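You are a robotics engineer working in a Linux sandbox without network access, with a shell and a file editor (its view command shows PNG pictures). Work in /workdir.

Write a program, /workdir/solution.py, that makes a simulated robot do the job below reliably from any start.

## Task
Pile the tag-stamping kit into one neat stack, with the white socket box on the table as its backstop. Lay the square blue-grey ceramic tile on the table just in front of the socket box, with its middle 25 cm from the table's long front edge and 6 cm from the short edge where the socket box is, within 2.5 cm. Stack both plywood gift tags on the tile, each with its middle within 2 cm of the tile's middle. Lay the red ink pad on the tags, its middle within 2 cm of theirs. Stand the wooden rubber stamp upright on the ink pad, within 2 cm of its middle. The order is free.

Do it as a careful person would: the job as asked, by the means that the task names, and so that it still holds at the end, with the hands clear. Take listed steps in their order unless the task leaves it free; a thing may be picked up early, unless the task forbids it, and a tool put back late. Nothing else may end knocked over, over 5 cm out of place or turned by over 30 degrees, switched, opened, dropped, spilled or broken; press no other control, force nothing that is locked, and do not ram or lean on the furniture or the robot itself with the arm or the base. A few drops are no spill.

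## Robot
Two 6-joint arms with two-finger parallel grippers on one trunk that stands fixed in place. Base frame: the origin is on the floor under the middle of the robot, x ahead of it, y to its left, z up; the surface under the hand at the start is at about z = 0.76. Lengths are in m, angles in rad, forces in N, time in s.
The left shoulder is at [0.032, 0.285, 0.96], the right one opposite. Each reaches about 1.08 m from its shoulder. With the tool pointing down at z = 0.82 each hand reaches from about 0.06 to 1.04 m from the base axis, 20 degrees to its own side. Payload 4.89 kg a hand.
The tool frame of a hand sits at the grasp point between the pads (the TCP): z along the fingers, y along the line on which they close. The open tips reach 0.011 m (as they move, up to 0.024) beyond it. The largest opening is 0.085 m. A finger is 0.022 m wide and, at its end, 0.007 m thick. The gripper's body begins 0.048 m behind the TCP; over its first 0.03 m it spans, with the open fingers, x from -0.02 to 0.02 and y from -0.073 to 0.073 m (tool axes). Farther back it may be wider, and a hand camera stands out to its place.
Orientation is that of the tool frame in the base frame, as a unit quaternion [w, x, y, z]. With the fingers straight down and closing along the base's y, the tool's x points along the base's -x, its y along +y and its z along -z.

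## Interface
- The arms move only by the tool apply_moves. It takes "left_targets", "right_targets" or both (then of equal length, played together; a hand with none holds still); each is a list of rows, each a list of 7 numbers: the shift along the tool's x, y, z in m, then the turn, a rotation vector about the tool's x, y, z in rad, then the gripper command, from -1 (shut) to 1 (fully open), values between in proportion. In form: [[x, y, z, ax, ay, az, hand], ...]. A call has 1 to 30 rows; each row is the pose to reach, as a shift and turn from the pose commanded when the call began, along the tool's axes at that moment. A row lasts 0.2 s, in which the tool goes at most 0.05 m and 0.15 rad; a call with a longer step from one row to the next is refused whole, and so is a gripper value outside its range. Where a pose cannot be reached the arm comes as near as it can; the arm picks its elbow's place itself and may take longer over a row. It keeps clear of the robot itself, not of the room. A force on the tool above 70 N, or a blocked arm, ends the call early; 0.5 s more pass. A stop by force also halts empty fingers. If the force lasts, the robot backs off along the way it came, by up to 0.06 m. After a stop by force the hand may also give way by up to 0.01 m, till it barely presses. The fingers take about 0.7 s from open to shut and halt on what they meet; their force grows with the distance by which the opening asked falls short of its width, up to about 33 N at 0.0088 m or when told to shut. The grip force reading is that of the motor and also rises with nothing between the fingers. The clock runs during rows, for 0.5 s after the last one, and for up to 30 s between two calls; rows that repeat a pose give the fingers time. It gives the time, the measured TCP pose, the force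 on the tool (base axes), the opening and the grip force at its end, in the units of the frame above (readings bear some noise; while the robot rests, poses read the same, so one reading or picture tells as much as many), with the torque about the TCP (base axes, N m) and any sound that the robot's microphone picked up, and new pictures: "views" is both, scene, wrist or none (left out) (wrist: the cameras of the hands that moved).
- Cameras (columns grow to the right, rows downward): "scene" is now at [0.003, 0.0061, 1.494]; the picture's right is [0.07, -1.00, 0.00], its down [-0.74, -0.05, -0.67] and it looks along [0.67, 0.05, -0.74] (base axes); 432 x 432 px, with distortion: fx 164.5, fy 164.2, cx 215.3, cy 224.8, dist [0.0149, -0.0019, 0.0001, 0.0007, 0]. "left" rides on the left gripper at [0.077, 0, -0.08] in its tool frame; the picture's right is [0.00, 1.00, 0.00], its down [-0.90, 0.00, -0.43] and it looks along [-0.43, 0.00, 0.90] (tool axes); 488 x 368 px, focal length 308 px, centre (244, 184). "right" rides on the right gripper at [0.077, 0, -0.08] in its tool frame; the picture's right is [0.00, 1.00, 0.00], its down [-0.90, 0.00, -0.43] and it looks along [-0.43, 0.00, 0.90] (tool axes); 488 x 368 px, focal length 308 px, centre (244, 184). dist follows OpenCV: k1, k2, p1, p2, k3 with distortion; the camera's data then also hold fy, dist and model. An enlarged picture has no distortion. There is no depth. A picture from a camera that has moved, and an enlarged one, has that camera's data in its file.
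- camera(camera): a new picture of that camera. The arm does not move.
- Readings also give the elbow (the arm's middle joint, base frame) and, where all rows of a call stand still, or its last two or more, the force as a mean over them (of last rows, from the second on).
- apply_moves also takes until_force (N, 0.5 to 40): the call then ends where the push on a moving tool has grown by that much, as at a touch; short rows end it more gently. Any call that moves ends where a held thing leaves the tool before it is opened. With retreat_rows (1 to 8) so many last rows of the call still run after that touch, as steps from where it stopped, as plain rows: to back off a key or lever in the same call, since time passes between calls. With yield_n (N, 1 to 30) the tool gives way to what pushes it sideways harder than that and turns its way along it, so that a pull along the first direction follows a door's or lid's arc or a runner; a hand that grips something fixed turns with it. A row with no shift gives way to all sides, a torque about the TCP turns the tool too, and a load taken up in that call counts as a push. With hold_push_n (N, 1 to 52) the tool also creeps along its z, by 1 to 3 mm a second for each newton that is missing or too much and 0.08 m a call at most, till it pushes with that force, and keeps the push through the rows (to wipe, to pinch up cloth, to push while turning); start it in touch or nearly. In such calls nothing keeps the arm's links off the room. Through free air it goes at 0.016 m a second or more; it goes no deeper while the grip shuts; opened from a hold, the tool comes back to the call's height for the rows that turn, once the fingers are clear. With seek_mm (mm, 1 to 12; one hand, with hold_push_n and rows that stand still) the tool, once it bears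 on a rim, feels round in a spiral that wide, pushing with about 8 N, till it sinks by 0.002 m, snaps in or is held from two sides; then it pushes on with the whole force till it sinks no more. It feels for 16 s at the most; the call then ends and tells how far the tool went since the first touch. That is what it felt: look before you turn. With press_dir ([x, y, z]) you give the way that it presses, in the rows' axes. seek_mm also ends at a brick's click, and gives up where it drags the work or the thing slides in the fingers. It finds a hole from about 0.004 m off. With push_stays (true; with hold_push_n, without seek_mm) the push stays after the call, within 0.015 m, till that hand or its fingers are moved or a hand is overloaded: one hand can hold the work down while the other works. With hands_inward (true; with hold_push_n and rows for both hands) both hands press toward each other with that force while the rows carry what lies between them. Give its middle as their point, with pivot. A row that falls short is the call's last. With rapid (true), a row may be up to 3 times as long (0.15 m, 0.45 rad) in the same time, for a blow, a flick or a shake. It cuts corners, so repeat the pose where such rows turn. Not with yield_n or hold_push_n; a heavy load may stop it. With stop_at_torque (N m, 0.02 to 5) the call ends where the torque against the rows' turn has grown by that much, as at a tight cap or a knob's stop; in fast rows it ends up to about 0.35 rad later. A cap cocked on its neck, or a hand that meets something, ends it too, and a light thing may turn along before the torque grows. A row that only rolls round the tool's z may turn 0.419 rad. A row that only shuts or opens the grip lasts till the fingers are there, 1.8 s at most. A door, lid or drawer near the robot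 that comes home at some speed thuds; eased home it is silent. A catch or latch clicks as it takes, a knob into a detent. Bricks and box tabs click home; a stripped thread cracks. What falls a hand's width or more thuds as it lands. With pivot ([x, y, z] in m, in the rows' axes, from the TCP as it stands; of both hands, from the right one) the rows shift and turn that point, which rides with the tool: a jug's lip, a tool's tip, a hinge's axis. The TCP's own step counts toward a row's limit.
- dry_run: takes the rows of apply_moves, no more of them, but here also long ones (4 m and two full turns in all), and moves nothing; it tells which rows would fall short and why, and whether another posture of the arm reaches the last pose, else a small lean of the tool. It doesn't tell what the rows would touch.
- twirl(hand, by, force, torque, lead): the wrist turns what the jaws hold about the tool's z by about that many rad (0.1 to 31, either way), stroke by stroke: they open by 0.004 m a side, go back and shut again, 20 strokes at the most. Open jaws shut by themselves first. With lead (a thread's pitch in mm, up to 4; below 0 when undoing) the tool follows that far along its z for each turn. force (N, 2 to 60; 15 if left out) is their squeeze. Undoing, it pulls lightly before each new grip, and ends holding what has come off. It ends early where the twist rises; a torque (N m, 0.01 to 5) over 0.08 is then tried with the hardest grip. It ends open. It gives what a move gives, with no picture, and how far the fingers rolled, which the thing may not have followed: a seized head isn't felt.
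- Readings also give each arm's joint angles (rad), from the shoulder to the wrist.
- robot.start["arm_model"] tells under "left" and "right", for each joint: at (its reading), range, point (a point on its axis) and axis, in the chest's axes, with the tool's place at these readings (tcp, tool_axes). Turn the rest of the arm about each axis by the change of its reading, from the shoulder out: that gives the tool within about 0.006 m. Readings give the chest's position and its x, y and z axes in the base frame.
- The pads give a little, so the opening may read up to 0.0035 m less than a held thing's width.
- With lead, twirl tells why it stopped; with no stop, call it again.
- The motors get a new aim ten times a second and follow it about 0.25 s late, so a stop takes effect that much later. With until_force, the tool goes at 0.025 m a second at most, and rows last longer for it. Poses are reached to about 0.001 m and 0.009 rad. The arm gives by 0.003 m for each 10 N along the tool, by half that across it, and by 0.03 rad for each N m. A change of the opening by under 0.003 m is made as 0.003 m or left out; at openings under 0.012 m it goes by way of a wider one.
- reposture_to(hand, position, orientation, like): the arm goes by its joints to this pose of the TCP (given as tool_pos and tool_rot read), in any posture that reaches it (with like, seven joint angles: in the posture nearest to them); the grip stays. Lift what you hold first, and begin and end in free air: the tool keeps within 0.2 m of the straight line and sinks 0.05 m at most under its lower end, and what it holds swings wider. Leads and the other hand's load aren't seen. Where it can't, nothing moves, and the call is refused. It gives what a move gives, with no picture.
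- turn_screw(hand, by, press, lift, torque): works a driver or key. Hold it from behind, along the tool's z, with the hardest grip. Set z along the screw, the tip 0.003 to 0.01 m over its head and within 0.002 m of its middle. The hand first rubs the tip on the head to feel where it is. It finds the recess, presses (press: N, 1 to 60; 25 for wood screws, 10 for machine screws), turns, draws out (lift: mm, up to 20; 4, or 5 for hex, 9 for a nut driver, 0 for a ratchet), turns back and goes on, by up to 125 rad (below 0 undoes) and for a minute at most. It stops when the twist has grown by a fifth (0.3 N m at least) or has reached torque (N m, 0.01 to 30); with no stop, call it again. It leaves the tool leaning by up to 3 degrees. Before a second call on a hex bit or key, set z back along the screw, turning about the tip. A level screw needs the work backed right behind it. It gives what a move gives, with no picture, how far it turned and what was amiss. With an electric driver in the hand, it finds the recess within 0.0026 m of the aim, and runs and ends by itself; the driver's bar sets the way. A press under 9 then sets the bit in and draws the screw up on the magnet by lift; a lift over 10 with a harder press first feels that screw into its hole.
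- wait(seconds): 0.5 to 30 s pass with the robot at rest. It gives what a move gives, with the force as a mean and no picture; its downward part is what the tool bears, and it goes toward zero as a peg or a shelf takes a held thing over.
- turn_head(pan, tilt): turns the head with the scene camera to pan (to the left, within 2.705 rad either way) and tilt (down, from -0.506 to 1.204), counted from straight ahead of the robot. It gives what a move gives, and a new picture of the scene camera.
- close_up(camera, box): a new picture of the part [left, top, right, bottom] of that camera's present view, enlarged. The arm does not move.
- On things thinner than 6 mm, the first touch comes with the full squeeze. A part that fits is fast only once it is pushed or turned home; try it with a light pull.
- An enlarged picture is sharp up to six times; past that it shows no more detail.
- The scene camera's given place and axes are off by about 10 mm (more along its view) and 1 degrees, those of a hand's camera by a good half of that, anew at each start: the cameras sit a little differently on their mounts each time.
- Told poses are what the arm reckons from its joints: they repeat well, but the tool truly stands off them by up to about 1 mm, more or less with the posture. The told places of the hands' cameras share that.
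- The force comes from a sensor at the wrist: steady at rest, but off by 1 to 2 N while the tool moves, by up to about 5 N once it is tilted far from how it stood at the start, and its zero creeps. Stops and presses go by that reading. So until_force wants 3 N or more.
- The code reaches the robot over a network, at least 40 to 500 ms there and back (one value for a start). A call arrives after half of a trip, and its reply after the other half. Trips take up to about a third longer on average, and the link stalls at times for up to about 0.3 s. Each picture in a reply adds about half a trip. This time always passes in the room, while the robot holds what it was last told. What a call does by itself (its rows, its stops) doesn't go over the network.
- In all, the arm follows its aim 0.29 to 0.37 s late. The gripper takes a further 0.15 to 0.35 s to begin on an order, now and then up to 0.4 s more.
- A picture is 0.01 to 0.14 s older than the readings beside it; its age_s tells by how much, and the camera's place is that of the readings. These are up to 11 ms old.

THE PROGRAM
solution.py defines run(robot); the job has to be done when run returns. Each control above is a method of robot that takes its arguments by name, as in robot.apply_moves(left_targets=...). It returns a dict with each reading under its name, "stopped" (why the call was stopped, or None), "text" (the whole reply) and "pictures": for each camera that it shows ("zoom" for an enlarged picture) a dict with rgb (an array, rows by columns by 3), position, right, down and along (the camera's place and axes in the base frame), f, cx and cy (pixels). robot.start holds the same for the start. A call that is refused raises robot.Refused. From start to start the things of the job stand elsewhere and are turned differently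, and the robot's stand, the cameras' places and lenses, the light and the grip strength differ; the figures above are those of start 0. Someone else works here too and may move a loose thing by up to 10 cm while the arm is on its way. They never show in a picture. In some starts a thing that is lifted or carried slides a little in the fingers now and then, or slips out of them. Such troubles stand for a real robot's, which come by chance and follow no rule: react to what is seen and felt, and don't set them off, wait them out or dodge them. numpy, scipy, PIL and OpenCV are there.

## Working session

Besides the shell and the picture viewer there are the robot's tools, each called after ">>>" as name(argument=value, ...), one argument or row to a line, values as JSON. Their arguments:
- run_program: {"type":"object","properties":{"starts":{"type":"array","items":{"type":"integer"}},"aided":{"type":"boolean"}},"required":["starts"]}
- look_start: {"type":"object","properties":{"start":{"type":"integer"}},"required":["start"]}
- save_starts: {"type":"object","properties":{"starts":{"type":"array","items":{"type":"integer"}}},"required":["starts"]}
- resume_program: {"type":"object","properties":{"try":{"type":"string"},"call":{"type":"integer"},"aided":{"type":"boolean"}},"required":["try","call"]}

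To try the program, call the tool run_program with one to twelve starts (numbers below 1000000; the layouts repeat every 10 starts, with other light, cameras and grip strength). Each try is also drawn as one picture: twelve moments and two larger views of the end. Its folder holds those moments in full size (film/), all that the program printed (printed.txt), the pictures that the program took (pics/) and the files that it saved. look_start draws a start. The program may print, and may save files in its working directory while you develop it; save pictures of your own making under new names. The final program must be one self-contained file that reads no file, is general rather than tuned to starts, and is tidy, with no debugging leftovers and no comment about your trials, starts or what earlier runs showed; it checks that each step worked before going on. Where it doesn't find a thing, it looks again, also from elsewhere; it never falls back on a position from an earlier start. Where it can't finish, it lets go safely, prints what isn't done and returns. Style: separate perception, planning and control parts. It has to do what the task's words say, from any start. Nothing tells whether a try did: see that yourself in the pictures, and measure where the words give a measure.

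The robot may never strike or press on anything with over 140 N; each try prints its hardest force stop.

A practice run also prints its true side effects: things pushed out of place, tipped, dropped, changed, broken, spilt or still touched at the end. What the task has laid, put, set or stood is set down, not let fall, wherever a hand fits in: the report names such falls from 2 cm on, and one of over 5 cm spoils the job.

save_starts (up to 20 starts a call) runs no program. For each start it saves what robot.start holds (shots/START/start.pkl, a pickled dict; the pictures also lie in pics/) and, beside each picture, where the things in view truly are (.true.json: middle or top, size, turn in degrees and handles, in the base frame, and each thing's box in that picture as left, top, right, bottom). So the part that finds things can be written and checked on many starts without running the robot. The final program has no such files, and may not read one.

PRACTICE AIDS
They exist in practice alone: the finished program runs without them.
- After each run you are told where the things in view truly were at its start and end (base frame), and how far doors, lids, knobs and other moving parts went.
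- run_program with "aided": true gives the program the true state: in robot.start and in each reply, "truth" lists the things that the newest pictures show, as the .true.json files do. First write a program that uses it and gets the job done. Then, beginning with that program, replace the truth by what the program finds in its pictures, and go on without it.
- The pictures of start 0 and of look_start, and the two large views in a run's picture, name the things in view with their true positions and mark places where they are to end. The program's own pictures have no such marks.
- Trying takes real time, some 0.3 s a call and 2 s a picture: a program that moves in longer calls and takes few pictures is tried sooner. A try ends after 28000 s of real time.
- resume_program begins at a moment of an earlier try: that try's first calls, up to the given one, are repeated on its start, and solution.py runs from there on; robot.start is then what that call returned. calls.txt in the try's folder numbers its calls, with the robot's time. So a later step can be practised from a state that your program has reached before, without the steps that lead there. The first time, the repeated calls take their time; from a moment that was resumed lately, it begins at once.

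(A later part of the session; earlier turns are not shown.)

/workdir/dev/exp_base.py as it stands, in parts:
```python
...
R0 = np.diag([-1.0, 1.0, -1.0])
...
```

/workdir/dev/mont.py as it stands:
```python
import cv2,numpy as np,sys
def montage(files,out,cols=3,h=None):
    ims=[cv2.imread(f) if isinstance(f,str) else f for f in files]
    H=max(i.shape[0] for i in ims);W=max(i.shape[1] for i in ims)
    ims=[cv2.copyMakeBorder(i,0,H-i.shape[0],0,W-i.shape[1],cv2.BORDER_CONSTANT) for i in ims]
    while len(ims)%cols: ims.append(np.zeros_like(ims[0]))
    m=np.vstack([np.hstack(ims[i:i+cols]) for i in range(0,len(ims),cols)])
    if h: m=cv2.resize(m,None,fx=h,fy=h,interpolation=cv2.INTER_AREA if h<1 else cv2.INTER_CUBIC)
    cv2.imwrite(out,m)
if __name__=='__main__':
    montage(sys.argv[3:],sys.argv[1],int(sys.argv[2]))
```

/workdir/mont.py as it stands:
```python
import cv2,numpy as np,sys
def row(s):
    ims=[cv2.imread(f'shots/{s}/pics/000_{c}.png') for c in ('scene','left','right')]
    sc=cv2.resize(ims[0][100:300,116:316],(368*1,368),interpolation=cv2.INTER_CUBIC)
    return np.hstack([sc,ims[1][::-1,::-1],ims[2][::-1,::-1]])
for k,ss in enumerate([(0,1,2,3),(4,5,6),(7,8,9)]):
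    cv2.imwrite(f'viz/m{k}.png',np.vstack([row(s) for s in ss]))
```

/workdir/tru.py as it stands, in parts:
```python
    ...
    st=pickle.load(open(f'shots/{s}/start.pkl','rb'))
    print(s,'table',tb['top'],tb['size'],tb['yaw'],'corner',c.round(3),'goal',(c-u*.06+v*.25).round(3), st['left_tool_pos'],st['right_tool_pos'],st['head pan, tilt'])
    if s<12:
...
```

>>> run_program(
  starts=[0,3,5,7],
  aided=true,
)

```text
start 0: the program ran to its end; ended at 143 s after 62 calls; force stops 0; side effects: stamp tipped; picture: runs/004_start0/film.png
truly, at the start (base frame, m): drip tile middle [0.718, 0.046, 0.763], turned -135.0 degrees; craft table top top [1.248, 0.166, 0.76], turned -135.0 degrees; plywood gift tag middle [0.634, -0.125, 0.761], turned -135.0 degrees; plywood gift tag middle [0.557, -0.071, 0.761], turned -135.0 degrees; ink pad middle [0.994, 0.119, 0.767], turned -135.0 degrees; rubber stamp middle [0.739, -0.051, 0.792], turned -135.0 degrees; glue gun plug middle [0.757, -0.261, 0.803], turned -135.0 degrees; glue gun cord middle [0.908, -0.313, 0.768]
truly, at the end (base frame, m): drip tile middle [0.69, -0.177, 0.766], turned 135.0 degrees; craft table top top [1.248, 0.166, 0.76], turned -135.0 degrees; plywood gift tag middle [0.696, -0.185, 0.771], turned 135.0 degrees; plywood gift tag middle [0.695, -0.186, 0.774], turned 135.0 degrees; ink pad middle [0.994, 0.119, 0.767], turned -135.0 degrees; rubber stamp middle [0.689, -0.269, 0.776], turned -157.0 degrees; glue gun plug middle [0.757, -0.261, 0.803], turned -135.0 degrees; glue gun cord middle [0.875, -0.323, 0.768]
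.05 f [-0.2  0.4 -0.2] gf 32.7 q [0.152, 0.656, 0.0, 1.6, 2.257, 1.569, 0.935] None
    [{'name': 'plywood gift tag', 'centre': [0.695, -0.187, 0.787], 'size': [0.09, 0.05, 0.003], 'yaw': 135.0, 'tilt': 0, 'foot_top_z': [0.785, 0.789]}, {'name': 'plywood gift tag', 'centre': [0.557, -0.071, 0.761], 'size': [0.09, 0.05, 0.003], 'yaw': -135.0, 'tilt': 0, 'foot_top_z': [0.76, 0.763]}]
set t 97.2 pos [ 0.6957 -0.1859  0.7921] w 0.05 f [-0.9  0.4  1.3] gf 32.2 q [0.154, 0.681, 0.0, 1.602, 2.283, 1.571, 0.937] stopped in row 4 (right hand): the force on the tool changed by as much as was asked; the commanded pose now lies on the row's line, as far along as the tool got
   dz 0.0049000000000000155
touch plywood gift tag t 113.5 pos [ 0.5571 -0.0713  0.7787] w 0.0619 f [-0.7  0.5  1.4] gf 0.1 q [0.387, 0.581, 0.0, 1.838, 2.419, 1.566, -0.401] stopped in row 9 (right hand): the force on the tool changed by as much as was asked; the commanded pose now lies on the row's line, as far along as the tool got
   dz 0.0003866666666666463
raised t 114.9 pos [ 0.5572 -0.0715  0.7808] w 0.0619 f [-0.2  0.3  0.1] gf 0.1 q [0.386, 0.578, 0.0, 1.838, 2.414, 1.564, -0.401] None
closed t 117.0 pos [ 0.5572 -0.0714  0.7813] w 0.05 f [-0.6  0.1  1.5] gf 32.9 q [0.391, 0.576, 0.0, 1.84, 2.419, 1.574, -0.398] None
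lifted t 118.8 pos [ 0.5568 -0.0712  0.8098] w 0.05 f [ 0.1  0.1 -0.6] gf 32.3 q [0.389, 0.527, 0.0, 1.822, 2.344, 1.571, -0.391] None
carried t 122.9 pos [ 0.6951 -0.1854  0.81  ] w 0.05 f [-0.4  0.3  0. ] gf 32.9 q [0.155, 0.653, 0.0, 1.595, 2.25, 1.573, 0.941] None
    [{'name': 'plywood gift tag', 'centre': [0.696, -0.186, 0.771], 'size': [0.09, 0.05, 0.003], 'yaw': 135.0, 'tilt': 4, 'foot_top_z': [0.766, 0.775]}, {'name': 'plywood gift tag', 'centre': [0.695, -0.185, 0.79], 'size': [0.09, 0.05, 0.003], 'yaw': 135.0, 'tilt': 0, 'foot_top_z': [0.789, 0.792]}]
set t 126.7 pos [ 0.6951 -0.1855  0.7945] w 0.05 f [-0.5  1.3  2.6] gf 33.2 q [0.155, 0.675, 0.0, 1.602, 2.279, 1.571, 0.939] stopped in row 5 (right hand): the force on the tool changed by as much as was asked; the commanded pose now lies on the row's line, as far along as the tool got
   dz 0.0041999999999999815
skip ink pad
MOVED {'name': 'rubber stamp', 'centre': [0.739, -0.051, 0.792], 'size': [0.05, 0.026, 0.065], 'yaw': -135.0, 'tilt': 0, 'foot_top_z': [0.76, 0.825]} {'name': 'rubber stamp', 'centre': [0.689, -0.269, 0.776], 'size': [0.05, 0.026, 0.065], 'yaw': -157.0, 'tilt': 100, 'foot_top_z': [0.751, 0.8]}

start 3: the program ran to its end; ended at 131 s after 65 calls; force stops 0; side effects: stamp tipped; picture: runs/004_start3/film.png
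truly, at the start (base frame, m): drip tile middle [0.846, 0.099, 0.763], turned 135.0 degrees; craft table top top [1.319, 0.166, 0.76], turned -135.0 degrees; plywood gift tag middle [0.725, -0.128, 0.761], turned -135.0 degrees; plywood gift tag middle [0.661, -0.009, 0.761], turned -135.0 degrees; ink pad middle [0.808, -0.052, 0.767], turned -135.0 degrees; rubber stamp middle [0.911, 0.069, 0.792], turned -135.0 degrees; glue gun plug middle [0.827, -0.261, 0.803], turned -135.0 degrees
truly, at the end (base frame, m): drip tile middle [0.759, -0.177, 0.767], turned 50.0 degrees; craft table top top [1.319, 0.166, 0.76], turned -135.0 degrees; plywood gift tag middle [0.724, -0.127, 0.761], turned -134.0 degrees; plywood gift tag middle [0.764, -0.178, 0.771], turned 136.0 degrees; ink pad middle [0.766, -0.186, 0.781], turned 135.0 degrees; rubber stamp middle [0.889, 0.078, 0.773], turned -116.0 degrees; glue gun plug middle [0.827, -0.261, 0.803], turned -135.0 degrees; pencil middle [0.449, -0.689, 0.824], turned -132.0 degrees
6666666666683
raised t 85.2 pos [ 0.6607 -0.0088  0.781 ] w 0.062 f [ 0.1  0.4 -0.4] gf 0.0 q [0.414, 0.789, 0.0, 1.431, 2.225, 1.566, -0.374] None
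closed t 87.1 pos [ 0.6608 -0.0088  0.7814] w 0.05 f [0.3 0.2 0.5] gf 28.1 q [0.415, 0.791, 0.0, 1.426, 2.22, 1.574, -0.372] None
lifted t 88.7 pos [ 0.6607 -0.0087  0.8068] w 0.05 f [ 0.1  0.1 -0.6] gf 28.1 q [0.415, 0.757, 0.0, 1.407, 2.159, 1.571, -0.372] None
carried t 92.7 pos [ 0.7651 -0.1863  0.8071] w 0.05 f [-0.4  0.8  0.1] gf 27.4 q [0.138, 0.785, 0.0, 1.354, 2.142, 1.567, 0.925] None
    [{'name': 'plywood gift tag', 'centre': [0.725, -0.128, 0.761], 'size': [0.09, 0.05, 0.003], 'yaw': -135.0, 'tilt': 0, 'foot_top_z': [0.76, 0.763]}, {'name': 'plywood gift tag', 'centre': [0.765, -0.186, 0.787], 'size': [0.09, 0.05, 0.003], 'yaw': 135.0, 'tilt': 0, 'foot_top_z': [0.785, 0.789]}]
set t 95.9 pos [ 0.7663 -0.1861  0.7916] w 0.05 f [-0.5  1.3  1.4] gf 27.8 q [0.138, 0.808, 0.0, 1.358, 2.166, 1.569, 0.925] stopped in row 4 (right hand): the force on the tool changed by as much as was asked; the commanded pose now lies on the row's line, as far along as the tool got
   dz 0.0041999999999999815
touch ink pad t 110.3 pos [ 0.8078 -0.0519  0.7744] w 0.076 f [0.5 0.3 1.3] gf 0.0 q [0.295, 1.03, 0.0, 0.972, 2.009, 1.567, -0.487] stopped in row 8 (right hand): the force on the tool changed by as much as was asked; the commanded pose now lies on the row's line, as far along as the tool got
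   dz 0.00024951456310673414
raised t 111.4 pos [ 0.8079 -0.052   0.7806] w 0.076 f [-0.4  0.4 -0.3] gf 0.1 q [0.297, 1.028, 0.0, 0.953, 1.977, 1.573, -0.494] None
closed t 113.4 pos [ 0.8079 -0.052   0.7806] w 0.06 f [-0.3  0.2 -0.1] gf 27.8 q [0.297, 1.028, 0.0, 0.951, 1.977, 1.573, -0.494] None
lifted t 115.2 pos [ 0.8085 -0.052   0.8099] w 0.06 f [-0.5  0.1 -1.1] gf 27.9 q [0.295, 0.991, 0.0, 0.948, 1.948, 1.567, -0.485] None
carried t 119.0 pos [ 0.7659 -0.1864  0.8106] w 0.06 f [ 0.8  0.6 -0.8] gf 28.1 q [0.14, 0.785, 0.0, 1.342, 2.121, 1.573, 0.922] None
    [{'name': 'ink pad', 'centre': [0.765, -0.186, 0.797], 'size': [0.09, 0.06, 0.015], 'yaw': 135.0, 'tilt': 0, 'foot_top_z': [0.79, 0.805]}]
set t 122.4 pos [ 0.766  -0.1861  0.7938] w 0.06 f [-0.3  0.6  1.9] gf 27.3 q [0.14, 0.805, 0.0, 1.36, 2.168, 1.571, 0.922] stopped in row 5 (right hand): the force on the tool changed by as much as was asked; the commanded pose now lies on the row's line, as far along as the tool got
   dz 0.0041999999999999815
skip rubber stamp

start 5: the program ran to its end; ended at 149 s after 86 calls; force stops 0; side effects: none; picture: runs/004_start5/film.png
truly, at the start (base frame, m): drip tile middle [0.743, 0.021, 0.763], turned -135.0 degrees; craft table top top [1.283, 0.131, 0.76], turned -135.0 degrees; plywood gift tag middle [0.689, -0.115, 0.761], turned -135.0 degrees; plywood gift tag middle [0.602, -0.075, 0.761], turned -135.0 degrees; ink pad middle [0.823, 0.106, 0.767], turned -135.0 degrees; rubber stamp middle [0.907, -0.111, 0.792], turned -135.0 degrees; glue gun plug middle [0.792, -0.297, 0.803], turned -135.0 degrees; glue gun cord middle [0.944, -0.348, 0.768]
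truly, at the end (base frame, m): drip tile middle [0.726, -0.214, 0.766], turned 139.0 degrees; craft table top top [1.283, 0.131, 0.76], turned -135.0 degrees; plywood gift tag middle [0.729, -0.215, 0.77], turned 135.0 degrees; plywood gift tag middle [0.73, -0.221, 0.773], turned 136.0 degrees; ink pad middle [0.73, -0.221, 0.782], turned 135.0 degrees; rubber stamp middle [0.729, -0.22, 0.822], turned 135.0 degrees; glue gun plug middle [0.792, -0.297, 0.803], turned -135.0 degrees
truly, parts that move: glue gun switch turns from -12 (shut) to 12 (open) degrees: 12 at the start, 12 to 12 on the way, 12 at the end; glue gun trigger slides from 0 (shut) to 10 (open) mm: -0 at the start, -0 to -0 on the way, -0 at the end
 8 (right hand): the force on the tool changed by as much as was asked; the commanded pose now lies on the row's line, as far along as the tool got
   dz -5.535173788162595e-05
raised t 109.6 pos [0.8221 0.1048 0.7813] w 0.076 f [-0.6 -0.6  0. ] gf 0.0 q [0.452, 1.285, 0.0, 0.456, 1.826, 1.548, -0.335] None
closed t 111.3 pos [0.8218 0.1046 0.782 ] w 0.06 f [-0.6  0.2  0.3] gf 20.4 q [0.449, 1.286, 0.0, 0.45, 1.817, 1.536, -0.337] None
lifted t 112.8 pos [0.8222 0.1047 0.8137] w 0.06 f [-0.5 -0.5 -0.7] gf 20.7 q [0.45, 1.271, 0.0, 0.4, 1.749, 1.545, -0.326] None
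carried t 117.2 pos [ 0.7297 -0.2201  0.8135] w 0.06 f [ 0.4  0.4 -0.9] gf 20.7 q [0.122, 0.679, 0.0, 1.555, 2.292, 1.641, 0.904] None
    [{'name': 'ink pad', 'centre': [0.731, -0.222, 0.799], 'size': [0.09, 0.06, 0.015], 'yaw': 135.0, 'tilt': 0, 'foot_top_z': [0.791, 0.807]}]
set t 119.5 pos [ 0.7293 -0.22    0.7999] w 0.06 f [-0.7  0.4  2.6] gf 21.1 q [0.12, 0.7, 0.0, 1.562, 2.314, 1.635, 0.904] stopped in row 3 (right hand): the force on the tool changed by as much as was asked; the commanded pose now lies on the row's line, as far along as the tool got
   dz 0.005900000000000016
touch rubber stamp t 132.2 pos [ 0.9075 -0.1106  0.7817] w 0.0452 f [-0.1 -0.1  1.1] gf 0.0 q [0.201, 1.269, 0.0, 0.463, 1.73, 1.573, -0.578] stopped in row 9 (right hand): the force on the tool changed by as much as was asked; the commanded pose now lies on the row's line, as far along as the tool got
   dz 9.999999999998899e-05
raised t 133.1 pos [ 0.9063 -0.1115  0.7865] w 0.0452 f [-0.5 -0.6 -0.1] gf 0.1 q [0.201, 1.258, 0.0, 0.473, 1.728, 1.573, -0.586] None
closed t 134.8 pos [ 0.9062 -0.1115  0.7867] w 0.026 f [-0.3 -0.9  0.4] gf 21.5 q [0.201, 1.257, 0.0, 0.473, 1.73, 1.573, -0.586] None
lifted t 136.5 pos [ 0.9065 -0.1116  0.8332] w 0.026 f [-0.1 -0.4  0. ] gf 21.1 q [0.201, 1.218, 0.0, 0.435, 1.66, 1.574, -0.586] None
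carried t 140.1 pos [ 0.7305 -0.221   0.8334] w 0.026 f [ 0.1 -0.1  0.3] gf 20.6 q [0.096, 0.665, 0.0, 1.497, 2.157, 1.573, 0.88] None
    [{'name': 'rubber stamp', 'centre': [0.731, -0.222, 0.839], 'size': [0.05, 0.026, 0.065], 'yaw': 135.0, 'tilt': 1, 'foot_top_z': [0.807, 0.872]}]
set t 142.7 pos [ 0.7295 -0.2207  0.8178] w 0.026 f [-0.8 -0.1  1.3] gf 20.5 q [0.098, 0.682, 0.0, 1.517, 2.203, 1.573, 0.888] stopped in row 4 (right hand): the force on the tool changed by as much as was asked; the commanded pose now lies on the row's line, as far along as the tool got
   dz 0.0040999999999999925

start 7: the program ran to its end; ended at 113 s after 62 calls; force stops 0; side effects: stamp tipped; picture: runs/004_start7/film.png
truly, at the start (base frame, m): drip tile middle [0.841, 0.064, 0.763], turned -135.0 degrees; craft table top top [1.354, 0.202, 0.76], turned -135.0 degrees; plywood gift tag middle [0.868, -0.039, 0.761], turned -135.0 degrees; plywood gift tag middle [0.679, 0.009, 0.761], turned -135.0 degrees; ink pad middle [1.017, 0.287, 0.767], turned -135.0 degrees; rubber stamp middle [0.783, -0.065, 0.792], turned -135.0 degrees; glue gun plug middle [0.863, -0.226, 0.803], turned -135.0 degrees
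truly, at the end (base frame, m): drip tile middle [0.808, -0.147, 0.766], turned 126.0 degrees; craft table top top [1.354, 0.202, 0.76], turned -135.0 degrees; plywood gift tag middle [0.807, -0.152, 0.771], turned 117.0 degrees; plywood gift tag middle [0.801, -0.15, 0.773], turned 135.0 degrees; ink pad middle [1.017, 0.287, 0.767], turned -135.0 degrees; rubber stamp middle [0.835, -0.1, 0.773], turned -144.0 degrees; pencil middle [0.484, -0.654, 0.824], turned -132.0 degrees; glue gun plug middle [0.863, -0.226, 0.803], turned -135.0 degrees; foam bud middle [0.499, -0.732, 0.839], turned -135.0 degrees
.8017 -0.1506  0.8072] w 0.05 f [-0.6  0.4  0.1] gf 20.9 q [0.178, 0.883, 0.0, 1.166, 2.056, 1.571, 0.958] None
    [{'name': 'plywood gift tag', 'centre': [0.802, -0.151, 0.787], 'size': [0.09, 0.05, 0.003], 'yaw': 135.0, 'tilt': 0, 'foot_top_z': [0.786, 0.789]}, {'name': 'plywood gift tag', 'centre': [0.679, 0.009, 0.761], 'size': [0.09, 0.05, 0.003], 'yaw': -135.0, 'tilt': 0, 'foot_top_z': [0.76, 0.763]}]
set t 77.3 pos [ 0.8002 -0.1494  0.7915] w 0.05 f [-0.7 -0.2  2.3] gf 20.7 q [0.18, 0.904, 0.0, 1.169, 2.07, 1.574, 0.97] stopped in row 4 (right hand): the force on the tool changed by as much as was asked; the commanded pose now lies on the row's line, as far along as the tool got
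   dz 0.0040999999999999925
touch plywood gift tag t 90.0 pos [0.6793 0.0094 0.7787] w 0.0623 f [-0.2  0.3  1.6] gf 0.2 q [0.428, 0.846, 0.0, 1.321, 2.164, 1.574, -0.354] stopped in row 8 (right hand): the force on the tool changed by as much as was asked; the commanded pose now lies on the row's line, as far along as the tool got
   dz 0.0003866666666666463
raised t 91.0 pos [0.6794 0.0082 0.7812] w 0.0619 f [-0.1  0.3  0.7] gf 0.0 q [0.426, 0.84, 0.0, 1.332, 2.175, 1.573, -0.363] None
closed t 92.8 pos [0.6793 0.0083 0.7816] w 0.05 f [-0.5  0.6  1.3] gf 20.9 q [0.426, 0.84, 0.0, 1.33, 2.173, 1.571, -0.363] None
lifted t 94.1 pos [0.6789 0.0085 0.8105] w 0.05 f [-0.1 -0.3 -0.9] gf 20.6 q [0.426, 0.803, 0.0, 1.311, 2.108, 1.567, -0.356] None
carried t 97.8 pos [ 0.801  -0.1501  0.8107] w 0.05 f [-0.7  0.5 -0.3] gf 20.4 q [0.18, 0.878, 0.0, 1.171, 2.056, 1.574, 0.963] None
    [{'name': 'plywood gift tag', 'centre': [0.806, -0.153, 0.771], 'size': [0.09, 0.05, 0.003], 'yaw': 115.0, 'tilt': 4, 'foot_top_z': [0.766, 0.776]}, {'name': 'plywood gift tag', 'centre': [0.801, -0.151, 0.791], 'size': [0.09, 0.05, 0.003], 'yaw': 135.0, 'tilt': 1, 'foot_top_z': [0.789, 0.793]}]
set t 100.8 pos [ 0.8012 -0.1503  0.7945] w 0.05 f [0.2 0.2 1.3] gf 20.8 q [0.18, 0.902, 0.0, 1.162, 2.061, 1.573, 0.963] stopped in row 6 (right hand): the force on the tool changed by as much as was asked; the commanded pose now lies on the row's line, as far along as the tool got
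   dz 0.0039000000000000146
skip ink pad
MOVED {'name': 'rubber stamp', 'centre': [0.783, -0.065, 0.792], 'size': [0.05, 0.026, 0.065], 'yaw': -135.0, 'tilt': 0, 'foot_top_z': [0.76, 0.825]} {'name': 'rubber stamp', 'centre': [0.835, -0.1, 0.773], 'size': [0.05, 0.026, 0.065], 'yaw': -144.0, 'tilt': 90, 'foot_top_z': [0.76, 0.786]}
```

```bash
cd /workdir; sed 's/stopped in row \([0-9]*\) .*changed by as much.*/STOP\1/; s/ q \[.*\] / /' runs/004_start0/printed.txt | cut -c1-300 | head -24; cat > dev/lg.py <<'E'
import pickle,sys,cv2,numpy as np
sys.path.insert(0,'dev')
from mont import montage
def load(run): return pickle.load(open(f'runs/{run}/log.pkl','rb'))
if __name__=='__main__':
    L=load(sys.argv[1]); ims=[]
    for i,e in enumerate(L):
        if str(i) not in sys.argv[3].split(','): continue
        for c,p in e['r']['pictures'].items():
            im=np.ascontiguousarray(p['rgb'][:,:,::-1]); cv2.putText(im,f"{i} {e['tag']}",(5,15),0,.5,(0,255,0)); ims.append(im)
    print([(i,e['tag']) for i,e in enumerate(L)])
    montage(ims,'viz/a.png',int(sys.argv[2]))
E
python3 dev/lg.py 004_start0 3 2,3,4,5,6,7,9,11,12
```

```text
R1 [ 0.435 -0.057  1.129] 0.508
R2 [ 0.64  -0.18   1.056] 0.573
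R3 [0.587 0.007 1.044] 0.642
R4 [ 0.685 -0.093  0.992] 0.615
L1 [0.768 0.251 1.093] 0.662
L2 [0.73  0.056 1.068] 0.687
touch drip tile t 54.5 pos [0.7184 0.046  0.7709] w 0.0853 f [0.2 0.  0.7] gf 0.1 STOP9
   dz -0.00010485436893203914
raised t 56.0 pos [0.7175 0.0459 0.7751] w 0.0853 f [-0.1  0.3  0.2] gf 0.0 None
closed t 58.1 pos [0.7176 0.046  0.7751] w 0.0748 f [-0.1  0.3  0.5] gf 32.5 None
lifted t 60.0 pos [0.7174 0.0459 0.7954] w 0.0748 f [ 0.   0.1 -0.5] gf 32.3 None
carried t 64.1 pos [ 0.6924 -0.1829  0.7958] w 0.0748 f [-7.3  8.3 -0.8] gf 33.2 None
    [{'name': 'drip tile', 'centre': [0.693, -0.183, 0.784], 'size': [0.075, 0.075, 0.006], 'yaw': 134.0, 'tilt': 1, 'foot_top_z': [0.78, 0.787]}]
set t 67.8 pos [ 0.6945 -0.1841  0.7806] w 0.0752 f [-1.5  2.2 -0.2] gf 32.6 STOP5
   dz 0.005499999999999949
touch plywood gift tag t 83.5 pos [ 0.6346 -0.1248  0.7783] w 0.0624 f [-0.4  0.3  0.8] gf 0.5 STOP9
   dz -1.333333333330966e-05
raised t 84.9 pos [ 0.6334 -0.1248  0.7804] w 0.0624 f [-0.2  0.1  0.2] gf 0.0 None
closed t 87.7 pos [ 0.6337 -0.1248  0.7812] w 0.05 f [-0.5  0.2  0.4] gf 32.8 None
lifted t 89.4 pos [ 0.6336 -0.1246  0.8063] w 0.05 f [-0.2  0.2 -0.4] gf 32.5 None
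carried t 93.6 pos [ 0.6946 -0.1871  0.8063] w 0.05 f [-0.2  0.4 -0.2] gf 32.7 None
    [{'name': 'plywood gift tag', 'centre': [0.695, -0.187, 0.787], 'size': [0.09, 0.05, 0.003], 'yaw': 135.0, 'tilt': 0, 'foot_top_z': [0.785, 0.789]}, {'name': 'plywood gift tag', 'centre': [0.557, -0.071, 0.761], 'size': [0.09, 0.05, 0.003], 'yaw': -135.0, 'tilt': 0, 'foot_top_z': [0.76, 0.763]}]
set t 97.2 pos [ 0.6957 -0.1859  0.7921] w 0.05 f [-0.9  0.4  1.3] gf 32.2 STOP4
   dz 0.0049000000000000155
[(0, 'start'), (1, 'scene'), (2, 'scenezoom'), (3, 'R1'), (4, 'R2'), (5, 'R3'), (6, 'R4'), (7, 'L1'), (8, 'L2'), (9, 'hover'), (10, 'lifted'), (11, 'carried'), (12, 'placed'), (13, 'hover'), (14, 'lifted'), (15, 'carried'), (16, 'placed'), (17, 'hover'), (18, 'lifted'), (19, 'carried'), (20, 'placed'), (21, 'hover'), (22, 'end')]
```

View /workdir/viz/a.png

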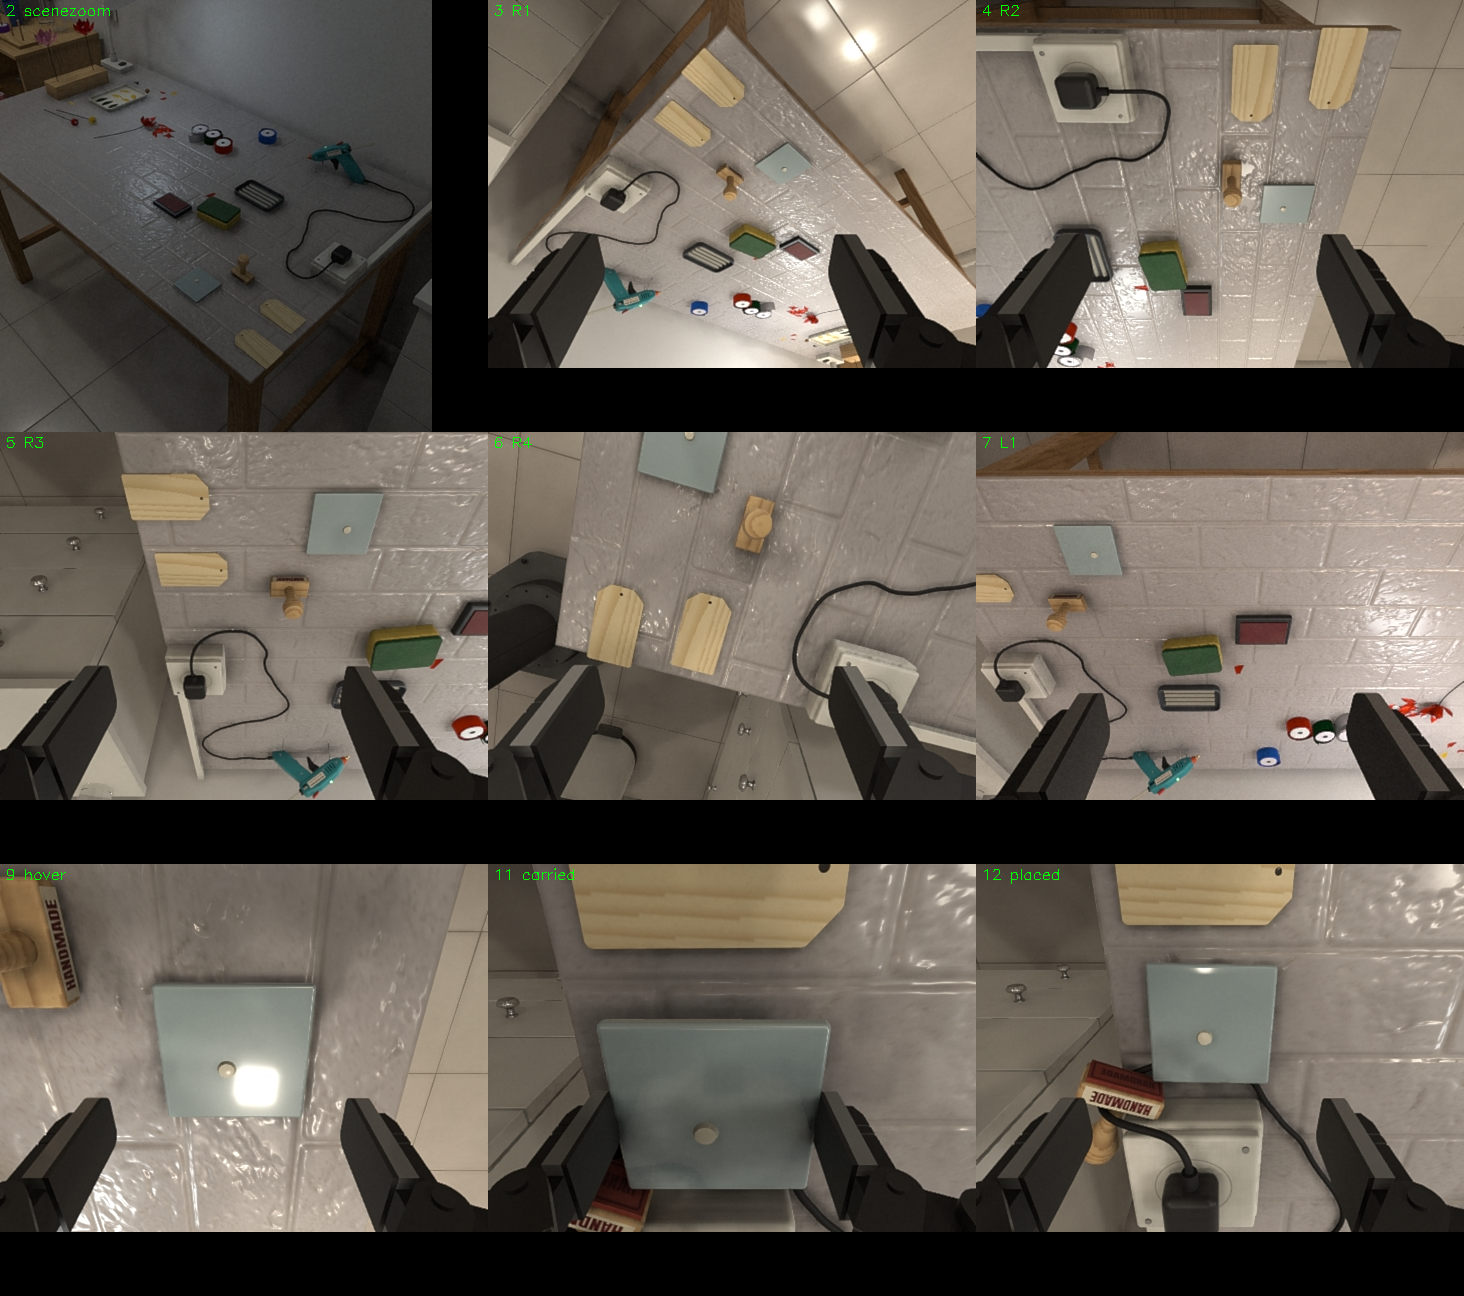

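```bash
cd /workdir; python3 dev/lg.py 004_start5 3 12,14,16,21,23,24,25,26,28
```

```text
[(0, 'start'), (1, 'scene'), (2, 'scenezoom'), (3, 'R1'), (4, 'R2'), (5, 'R3'), (6, 'R4'), (7, 'L1'), (8, 'L2'), (9, 'hover'), (10, 'lifted'), (11, 'carried'), (12, 'placed'), (13, 'hover'), (14, 'lifted'), (15, 'carried'), (16, 'placed'), (17, 'hover'), (18, 'lifted'), (19, 'carried'), (20, 'placed'), (21, 'hover'), (22, 'lifted'), (23, 'carried'), (24, 'placed'), (25, 'hover'), (26, 'lifted'), (27, 'carried'), (28, 'placed'), (29, 'end')]
```

View /workdir/viz/a.png

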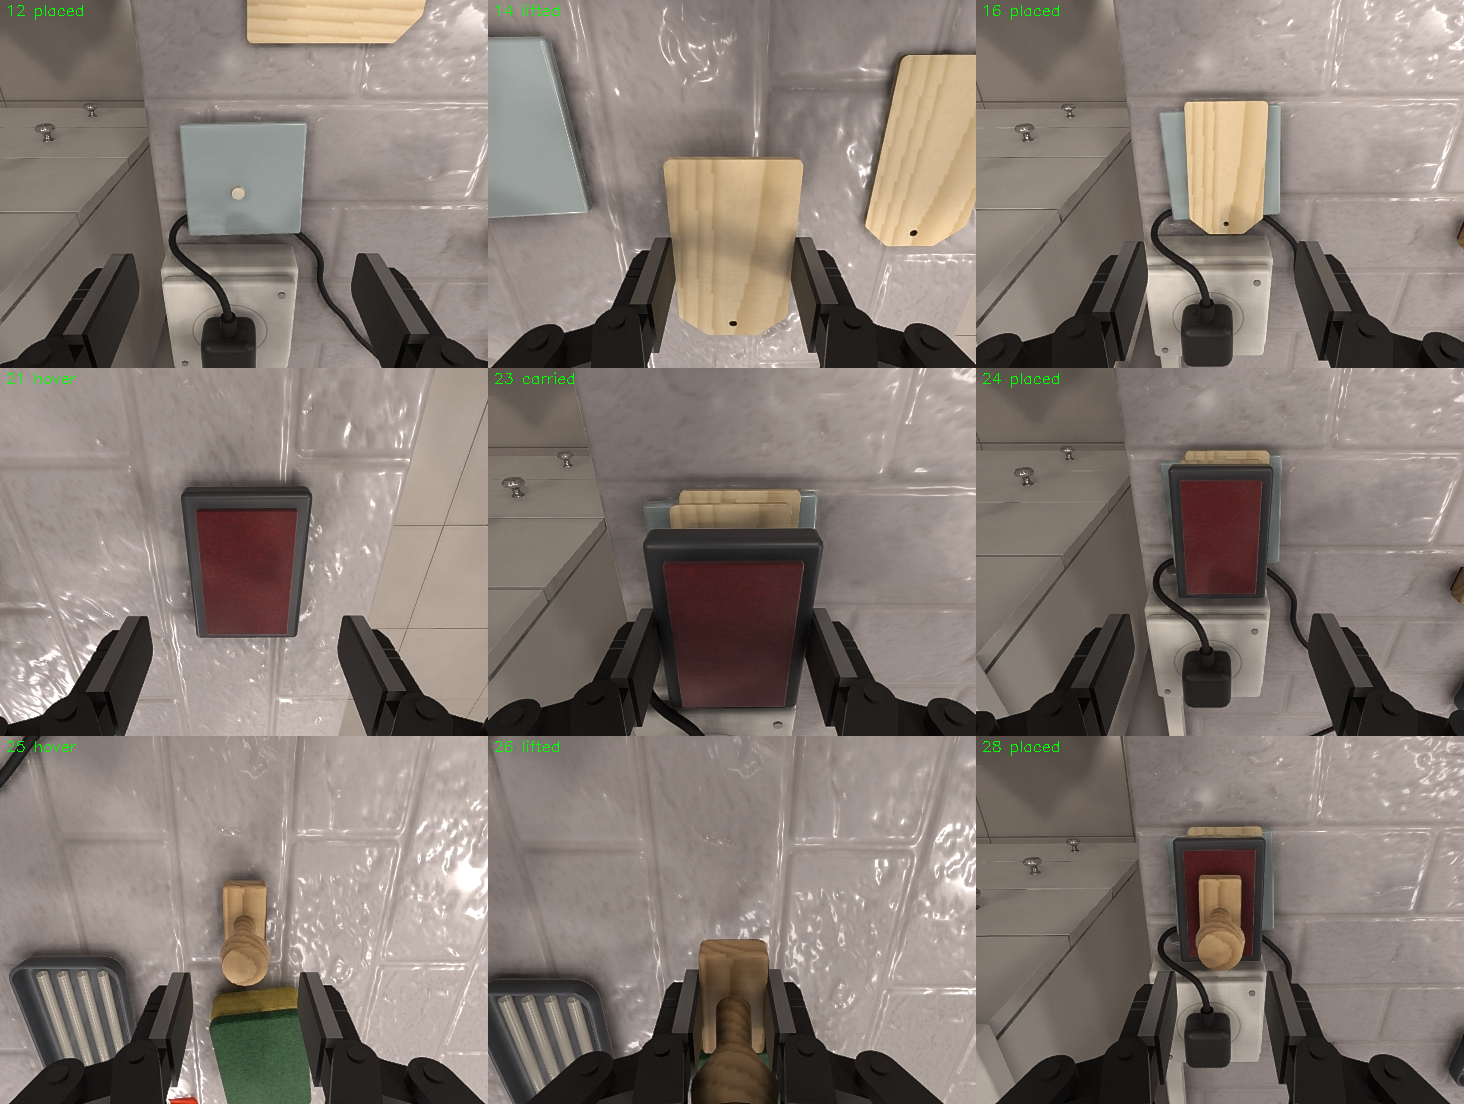

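```bash
cd /workdir; cat > dev/col.py <<'E'
import pickle,json,cv2,numpy as np,sys
def proj(p,P):
    d=np.asarray(P)-p['position']; z=d@p['along']
    return np.stack([d@p['right']/z*p['f']+p['cx'],d@p['down']/z*p['f']+p['cy']],-1)
def poly(t,s,z=None):
    a=np.radians(t['yaw']);u=np.array([np.cos(a),np.sin(a),0]);v=np.array([-u[1],u[0],0]);c=np.array(t.get('centre',t.get('top')),float)
    if z is not None:c[2]=z
    return [c+u*i*t['size'][0]/2*s+v*j*t['size'][1]/2*s for i,j in((1,1),(1,-1),(-1,-1),(-1,1))]
items=[]
for s in range(20):
    st=pickle.load(open(f'shots/{s}/start.pkl','rb'))
    for c in('left','right'):
        items.append((s,c,st['pictures'][c],json.load(open(f'shots/{s}/pics/000_{c}.true.json'))['things']))
for s in(0,3,5,7):
    for e in pickle.load(open(f'runs/004_start{s}/log.pkl','rb'))[2:9]:
        for c,p in e['r']['pictures'].items(): items.append((s,e['tag'],p,e['r']['truth']))
S={}
for s,c,p,T in items:
    tb=[t for t in T if 'table' in t['name']]
    if not tb: continue
    rgb=p['rgb'].astype(float)+2; L=np.log(rgb); F=np.dstack([L[...,0]-L[...,1],L[...,2]-L[...,1],L[...,1]])
    yy,xx=np.mgrid[:rgb.shape[0],:rgb.shape[1]]
    d=p['along']+((xx-p['cx'])/p['f'])[...,None]*p['right']+((yy-p['cy'])/p['f'])[...,None]*p['down']
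    P=p['position']+d*((0.76-p['position'][2])/d[...,2])[...,None]-np.array(tb[0]['top'])
    a=(P[...,0]+P[...,1])*.7071;b=(P[...,0]-P[...,1])*.7071
    m=(abs(a)<.68)&(abs(b)<.365)&(a<0)&(b<0.1)&((yy<215)|(c=='scenezoom'))
    if m.sum()<4000: continue
    ref=np.median(F[m],0)
    S.setdefault('ref',[]).append(ref); S.setdefault('table16',[]).append(np.percentile(F[m]-ref,16,0));S.setdefault('table84',[]).append(np.percentile(F[m]-ref,84,0))
    for t in T:
        if t['name'] in('drip tile','plywood gift tag','ink pad','rubber stamp'):
            q=proj(p,poly(t,.5,min(t['foot_top_z'][1],.78)))
            if q.min()<0 or q[:,0].max()>rgb.shape[1] or (q[:,1].max()>215 and c!='scenezoom'): continue
            k=np.zeros(rgb.shape[:2],'u1');cv2.fillPoly(k,[q.round().astype('i4')],1)
            S.setdefault(t['name'],[]).append(np.median(F[k>0],0)-ref)
np.set_printoptions(precision=3,suppress=True,linewidth=150)
for k,v in S.items():
    v=np.array(v);print(k,len(v));print(np.percentile(v,[0,10,50,90,100],0).T)
E
python3 dev/col.py
```

```text
ref 58
[[-0.02   0.015  0.053  0.099  0.116]
 [-0.097 -0.089 -0.037  0.006  0.058]
 [ 4.205  4.881  5.075  5.217  5.268]]
table16 58
[[-0.065 -0.019 -0.012 -0.007 -0.003]
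 [-0.216 -0.198 -0.035 -0.013 -0.007]
 [-0.295 -0.195 -0.128 -0.068 -0.035]]
table84 58
[[0.006 0.01  0.019 0.061 0.066]
 [0.005 0.008 0.013 0.016 0.028]
 [0.027 0.075 0.132 0.165 0.214]]
drip tile 20
[[-0.135 -0.123 -0.113 -0.108 -0.09 ]
 [ 0.011  0.012  0.018  0.024  0.025]
 [-0.034  0.004  0.069  0.101  0.121]]
rubber stamp 23
[[ 0.011  0.143  0.18   0.189  0.201]
 [-0.357 -0.35  -0.321 -0.275 -0.016]
 [-0.618 -0.478 -0.354 -0.153  0.044]]
plywood gift tag 64
[[-0.037  0.026  0.063  0.072  0.08 ]
 [-0.261 -0.22  -0.202 -0.188 -0.015]
 [-0.032  0.103  0.166  0.269  0.313]]
ink pad 16
[[ 0.008  0.373  0.533  0.743  0.773]
 [-0.004  0.026  0.048  0.074  0.084]
 [-1.266 -1.245 -1.096 -0.772 -0.051]]
```

```bash
cd /workdir; cat > dev/chroma.py <<'E'
import pickle,cv2,numpy as np,sys
sys.path.insert(0,'dev')
from mont import montage
ims=[]
for s,i in((0,2),(0,9),(5,3),(5,23),(5,26),(7,5),(7,2),(3,4),(3,7)):
    e=pickle.load(open(f'runs/004_start{s}/log.pkl','rb'))[i]
    p=list(e['r']['pictures'].values())[0]
    rgb=cv2.GaussianBlur(p['rgb'].astype('f4'),(0,0),.7)+4; L=np.log(rgb); F=np.dstack([L[...,0]-L[...,1],L[...,2]-L[...,1],L[...,1]])
    ref=np.median(F[60:230,100:380].reshape(-1,3),0); F-=ref
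    v=np.dstack([128+F[...,1]*500,128+0*F[...,2],128+F[...,0]*700])
    v[...,1]+=F[...,2]*50
    ims.append(v.clip(0,255).astype('u1'))
montage(ims,'viz/a.png',3)
E
python3 dev/chroma.py
```

```text
(no output)
```

View /workdir/viz/a.png

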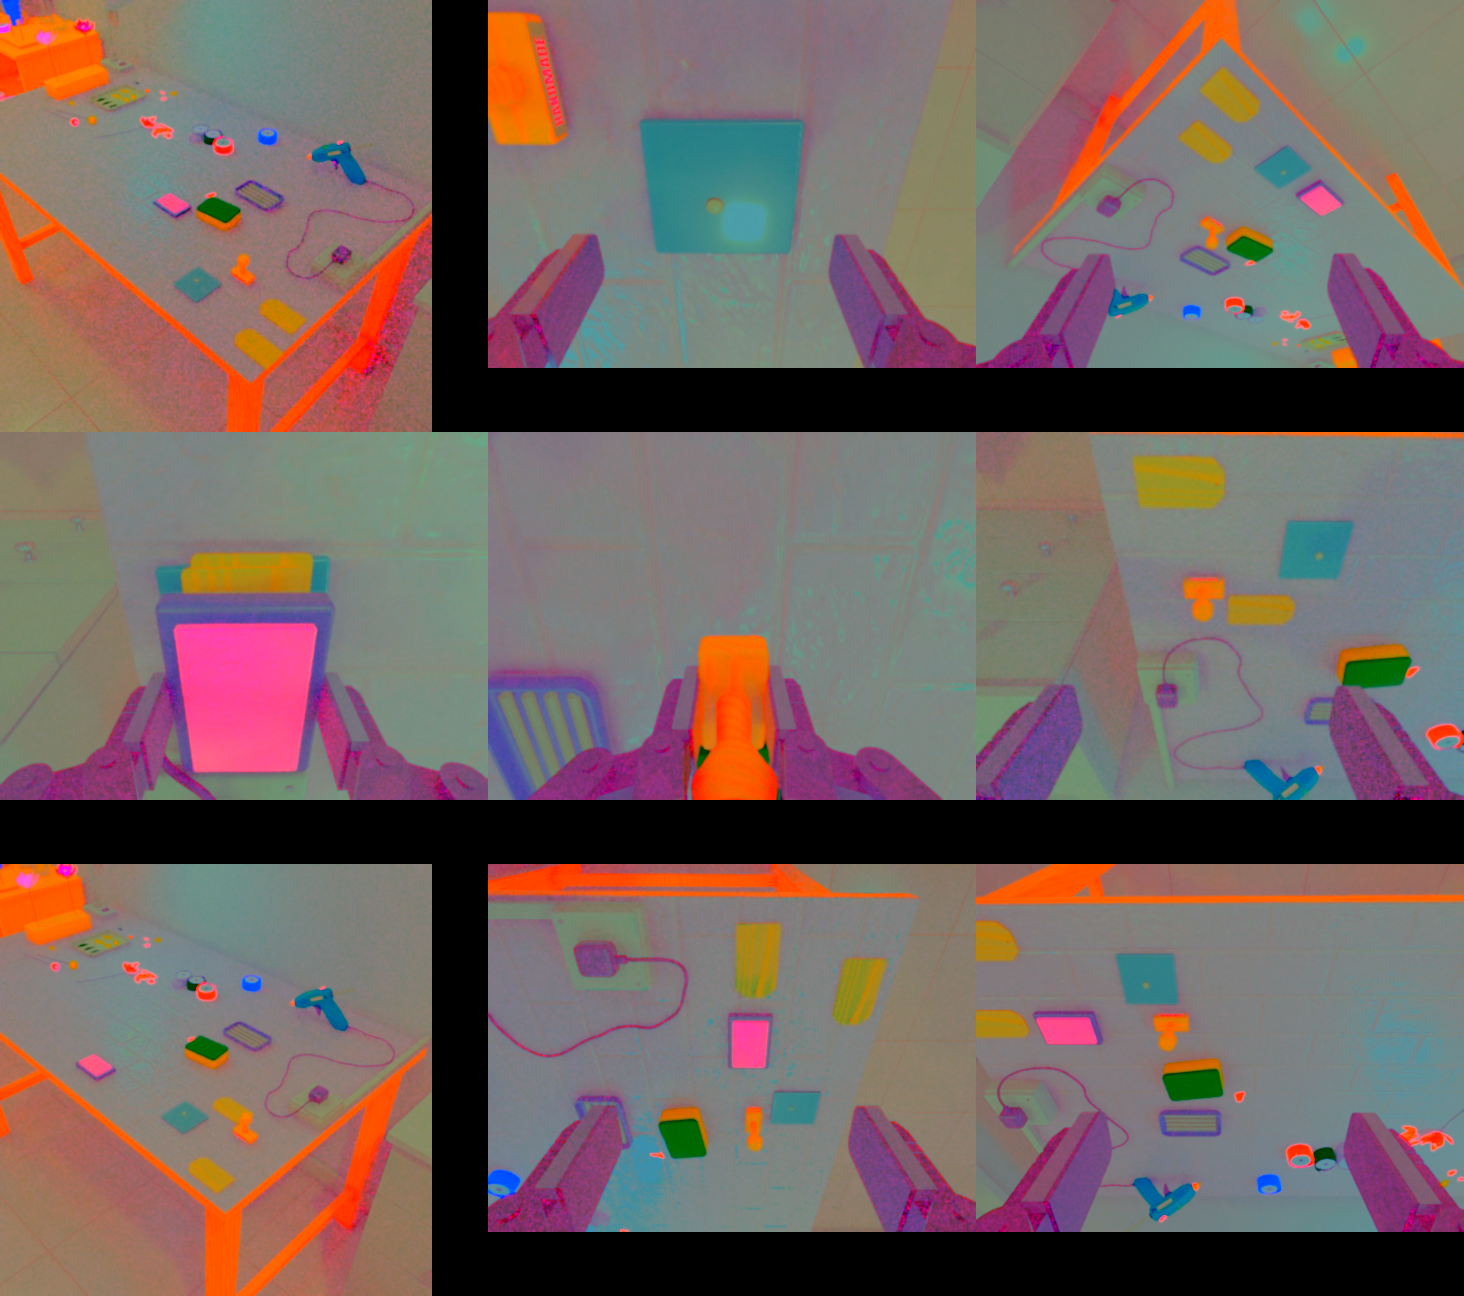

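```bash
cd /workdir; cat > dev/meas.py <<'E'
import pickle,cv2,numpy as np,sys
sys.path.insert(0,'dev')
from mont import montage
from scipy.spatial.transform import Rotation as Rot
from scipy.optimize import least_squares
class V:
    def __init__(s,p):
        s.p=p; s.R0=np.array([p['right'],p['down'],p['along']]).T; s.off=np.zeros(6)
        rgb=cv2.GaussianBlur(p['rgb'].astype('f4'),(0,0),.7)+4; L=np.log(rgb); F=np.dstack([L[...,0]-L[...,1],L[...,2]-L[...,1],L[...,1]])
        s.F=F-np.median(F[60:230,100:380].reshape(-1,3),0)
    def proj(s,P,off=None):
        off=s.off if off is None else off
        d=(np.asarray(P)-s.p['position']-s.R0@off[3:])@(s.R0@Rot.from_rotvec(off[:3]).as_matrix())
        return d[...,:2]/d[...,2:]*s.p['f']+[s.p['cx'],s.p['cy']]
def samp(m,uv): return cv2.remap(m.astype('f4'),uv[...,0].astype('f4'),uv[...,1].astype('f4'),cv2.INTER_LINEAR)
def frame(t):
    a=np.radians(t['yaw']);return np.array([[np.cos(a),-np.sin(a),0],[np.sin(a),np.cos(a),0],[0,0,1]]),np.array([*t['centre'][:2],.76])
def edges(v,t,reach):
    R,c=frame(t);l,w,h=t['size'];P=[];N=[]
    m={'drip tile':np.clip(-v.F[...,0]/.113,0,1)*(v.F[...,2]>-.6),'plywood gift tag':np.clip(-v.F[...,1]/.2,0,1)}[t['name']]
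    for ax,sg in((0,1),(0,-1),(1,1),(1,-1)):
        n=np.zeros(3);n[ax]=sg
        z=0 if (v.p['position']-c-R@n*t['size'][ax]/2)@(R@n)>0 else h
        for k in np.linspace(-.25,.25,9):
            q=np.zeros(3);q[ax]=sg*t['size'][ax]/2;q[1-ax]=k*t['size'][1-ax];q[2]=z
            e=np.zeros(3);e[1-ax]=.001
            a,b,o=v.proj([c+R@q,c+R@(q+e),c+R@(q+n*.001)]);d=b-a;nn=np.array([d[1],-d[0]]);nn/=np.linalg.norm(nn);nn*=np.sign(nn@(o-a))
            P.append(c+R@q);N.append(nn)
    P=np.array(P);N=np.array(N);px=v.proj(P);st=np.arange(-reach,reach+.1,.5)
    pr=samp(m,px[:,None]+st[None,:,None]*N[:,None]);g=pr[:,:-4]-pr[:,4:];k=g.argmax(1)
    w=np.clip(g-.6*g.max(1,keepdims=True),0,None)*(abs(np.arange(g.shape[1])-k[:,None])<5);s=(w*st[2:-2]).sum(1)/(w.sum(1)+1e-9)
    ok=(g.max(1)>.4)&(px[:,1]>12)&(px[:,1]<225)&(px[:,0]>12)&(px[:,0]<476)
    return P[ok],N[ok],(px+s[:,None]*N)[ok]
def calib(run):
    L=pickle.load(open(f'runs/{run}/log.pkl','rb'))
    vs=[(V(e['r']['pictures']['right']),e['r']['truth']) for e in L[:10] if 'right' in e['r']['pictures'] and e['tag']!='hover']
    off=np.zeros(6)
    for reach in(12,7,4):
        ob=[(v,)+edges(v,t,reach) for v,T in vs for t in T if t['name'] in('drip tile','plywood gift tag')]
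        f=lambda o:np.concatenate([((v.proj(P,o)-px)*N).sum(1) for v,P,N,px in ob if len(P)])
        r=least_squares(f,off,loss='soft_l1',f_scale=.5,x_scale=.01);off=r.x
        for v,_ in vs:v.off=off
    print(run,off.round(4),'rms',np.median(abs(r.fun)).round(3),len(r.fun))
    return L,off
def ortho(v,R,c,z,half,res):
    g=np.arange(-half,half,res);xx,yy=np.meshgrid(g,-g)
    P=np.stack([xx,yy,xx*0+z],-1)@R.T+c
    uv=v.proj(P);im=cv2.remap(v.p['rgb'][...,::-1].copy(),uv[...,0].astype('f4'),uv[...,1].astype('f4'),cv2.INTER_CUBIC)
    for k in np.arange(-half,half,.01):
        i=int(round((k+half)/res));im[i,:]=im[i,:]*.7+np.array([0,70,0]);im[:,i]=im[:,i]*.7+np.array([0,70,0])
    return im
if __name__=='__main__':
    for s in(0,3,7): calib(f'004_start{s}')
    L,off=calib('004_start5');ims=[]
    for i,name,z in((17,'plywood gift tag',.003),(21,'ink pad',.015),(25,'rubber stamp',.018)):
        v=V(L[i]['r']['pictures']['right']);v.off=off
        t=min([t for t in L[i]['r']['truth'] if t['name']==name],key=lambda t:np.linalg.norm(np.array(t['centre'])-L[i]['r']['right_tool_pos']))
        ims.append(ortho(v,*frame(t),z,.05,.0002))
    montage(ims,'viz/a.png',3)
E
python3 dev/meas.py
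```

```text
004_start0 [-0.0093  0.002   0.0026  0.0065  0.0028  0.0042] rms 0.432 460
004_start3 [-0.0003 -0.0058 -0.0003 -0.0001  0.002   0.0028] rms 0.356 392
004_start7 [ 0.017   0.0163 -0.0057  0.0004  0.0031  0.0116] rms 0.461 407
004_start5 [-0.0046  0.0055  0.0047 -0.0014 -0.0052 -0.0042] rms 0.259 482
```

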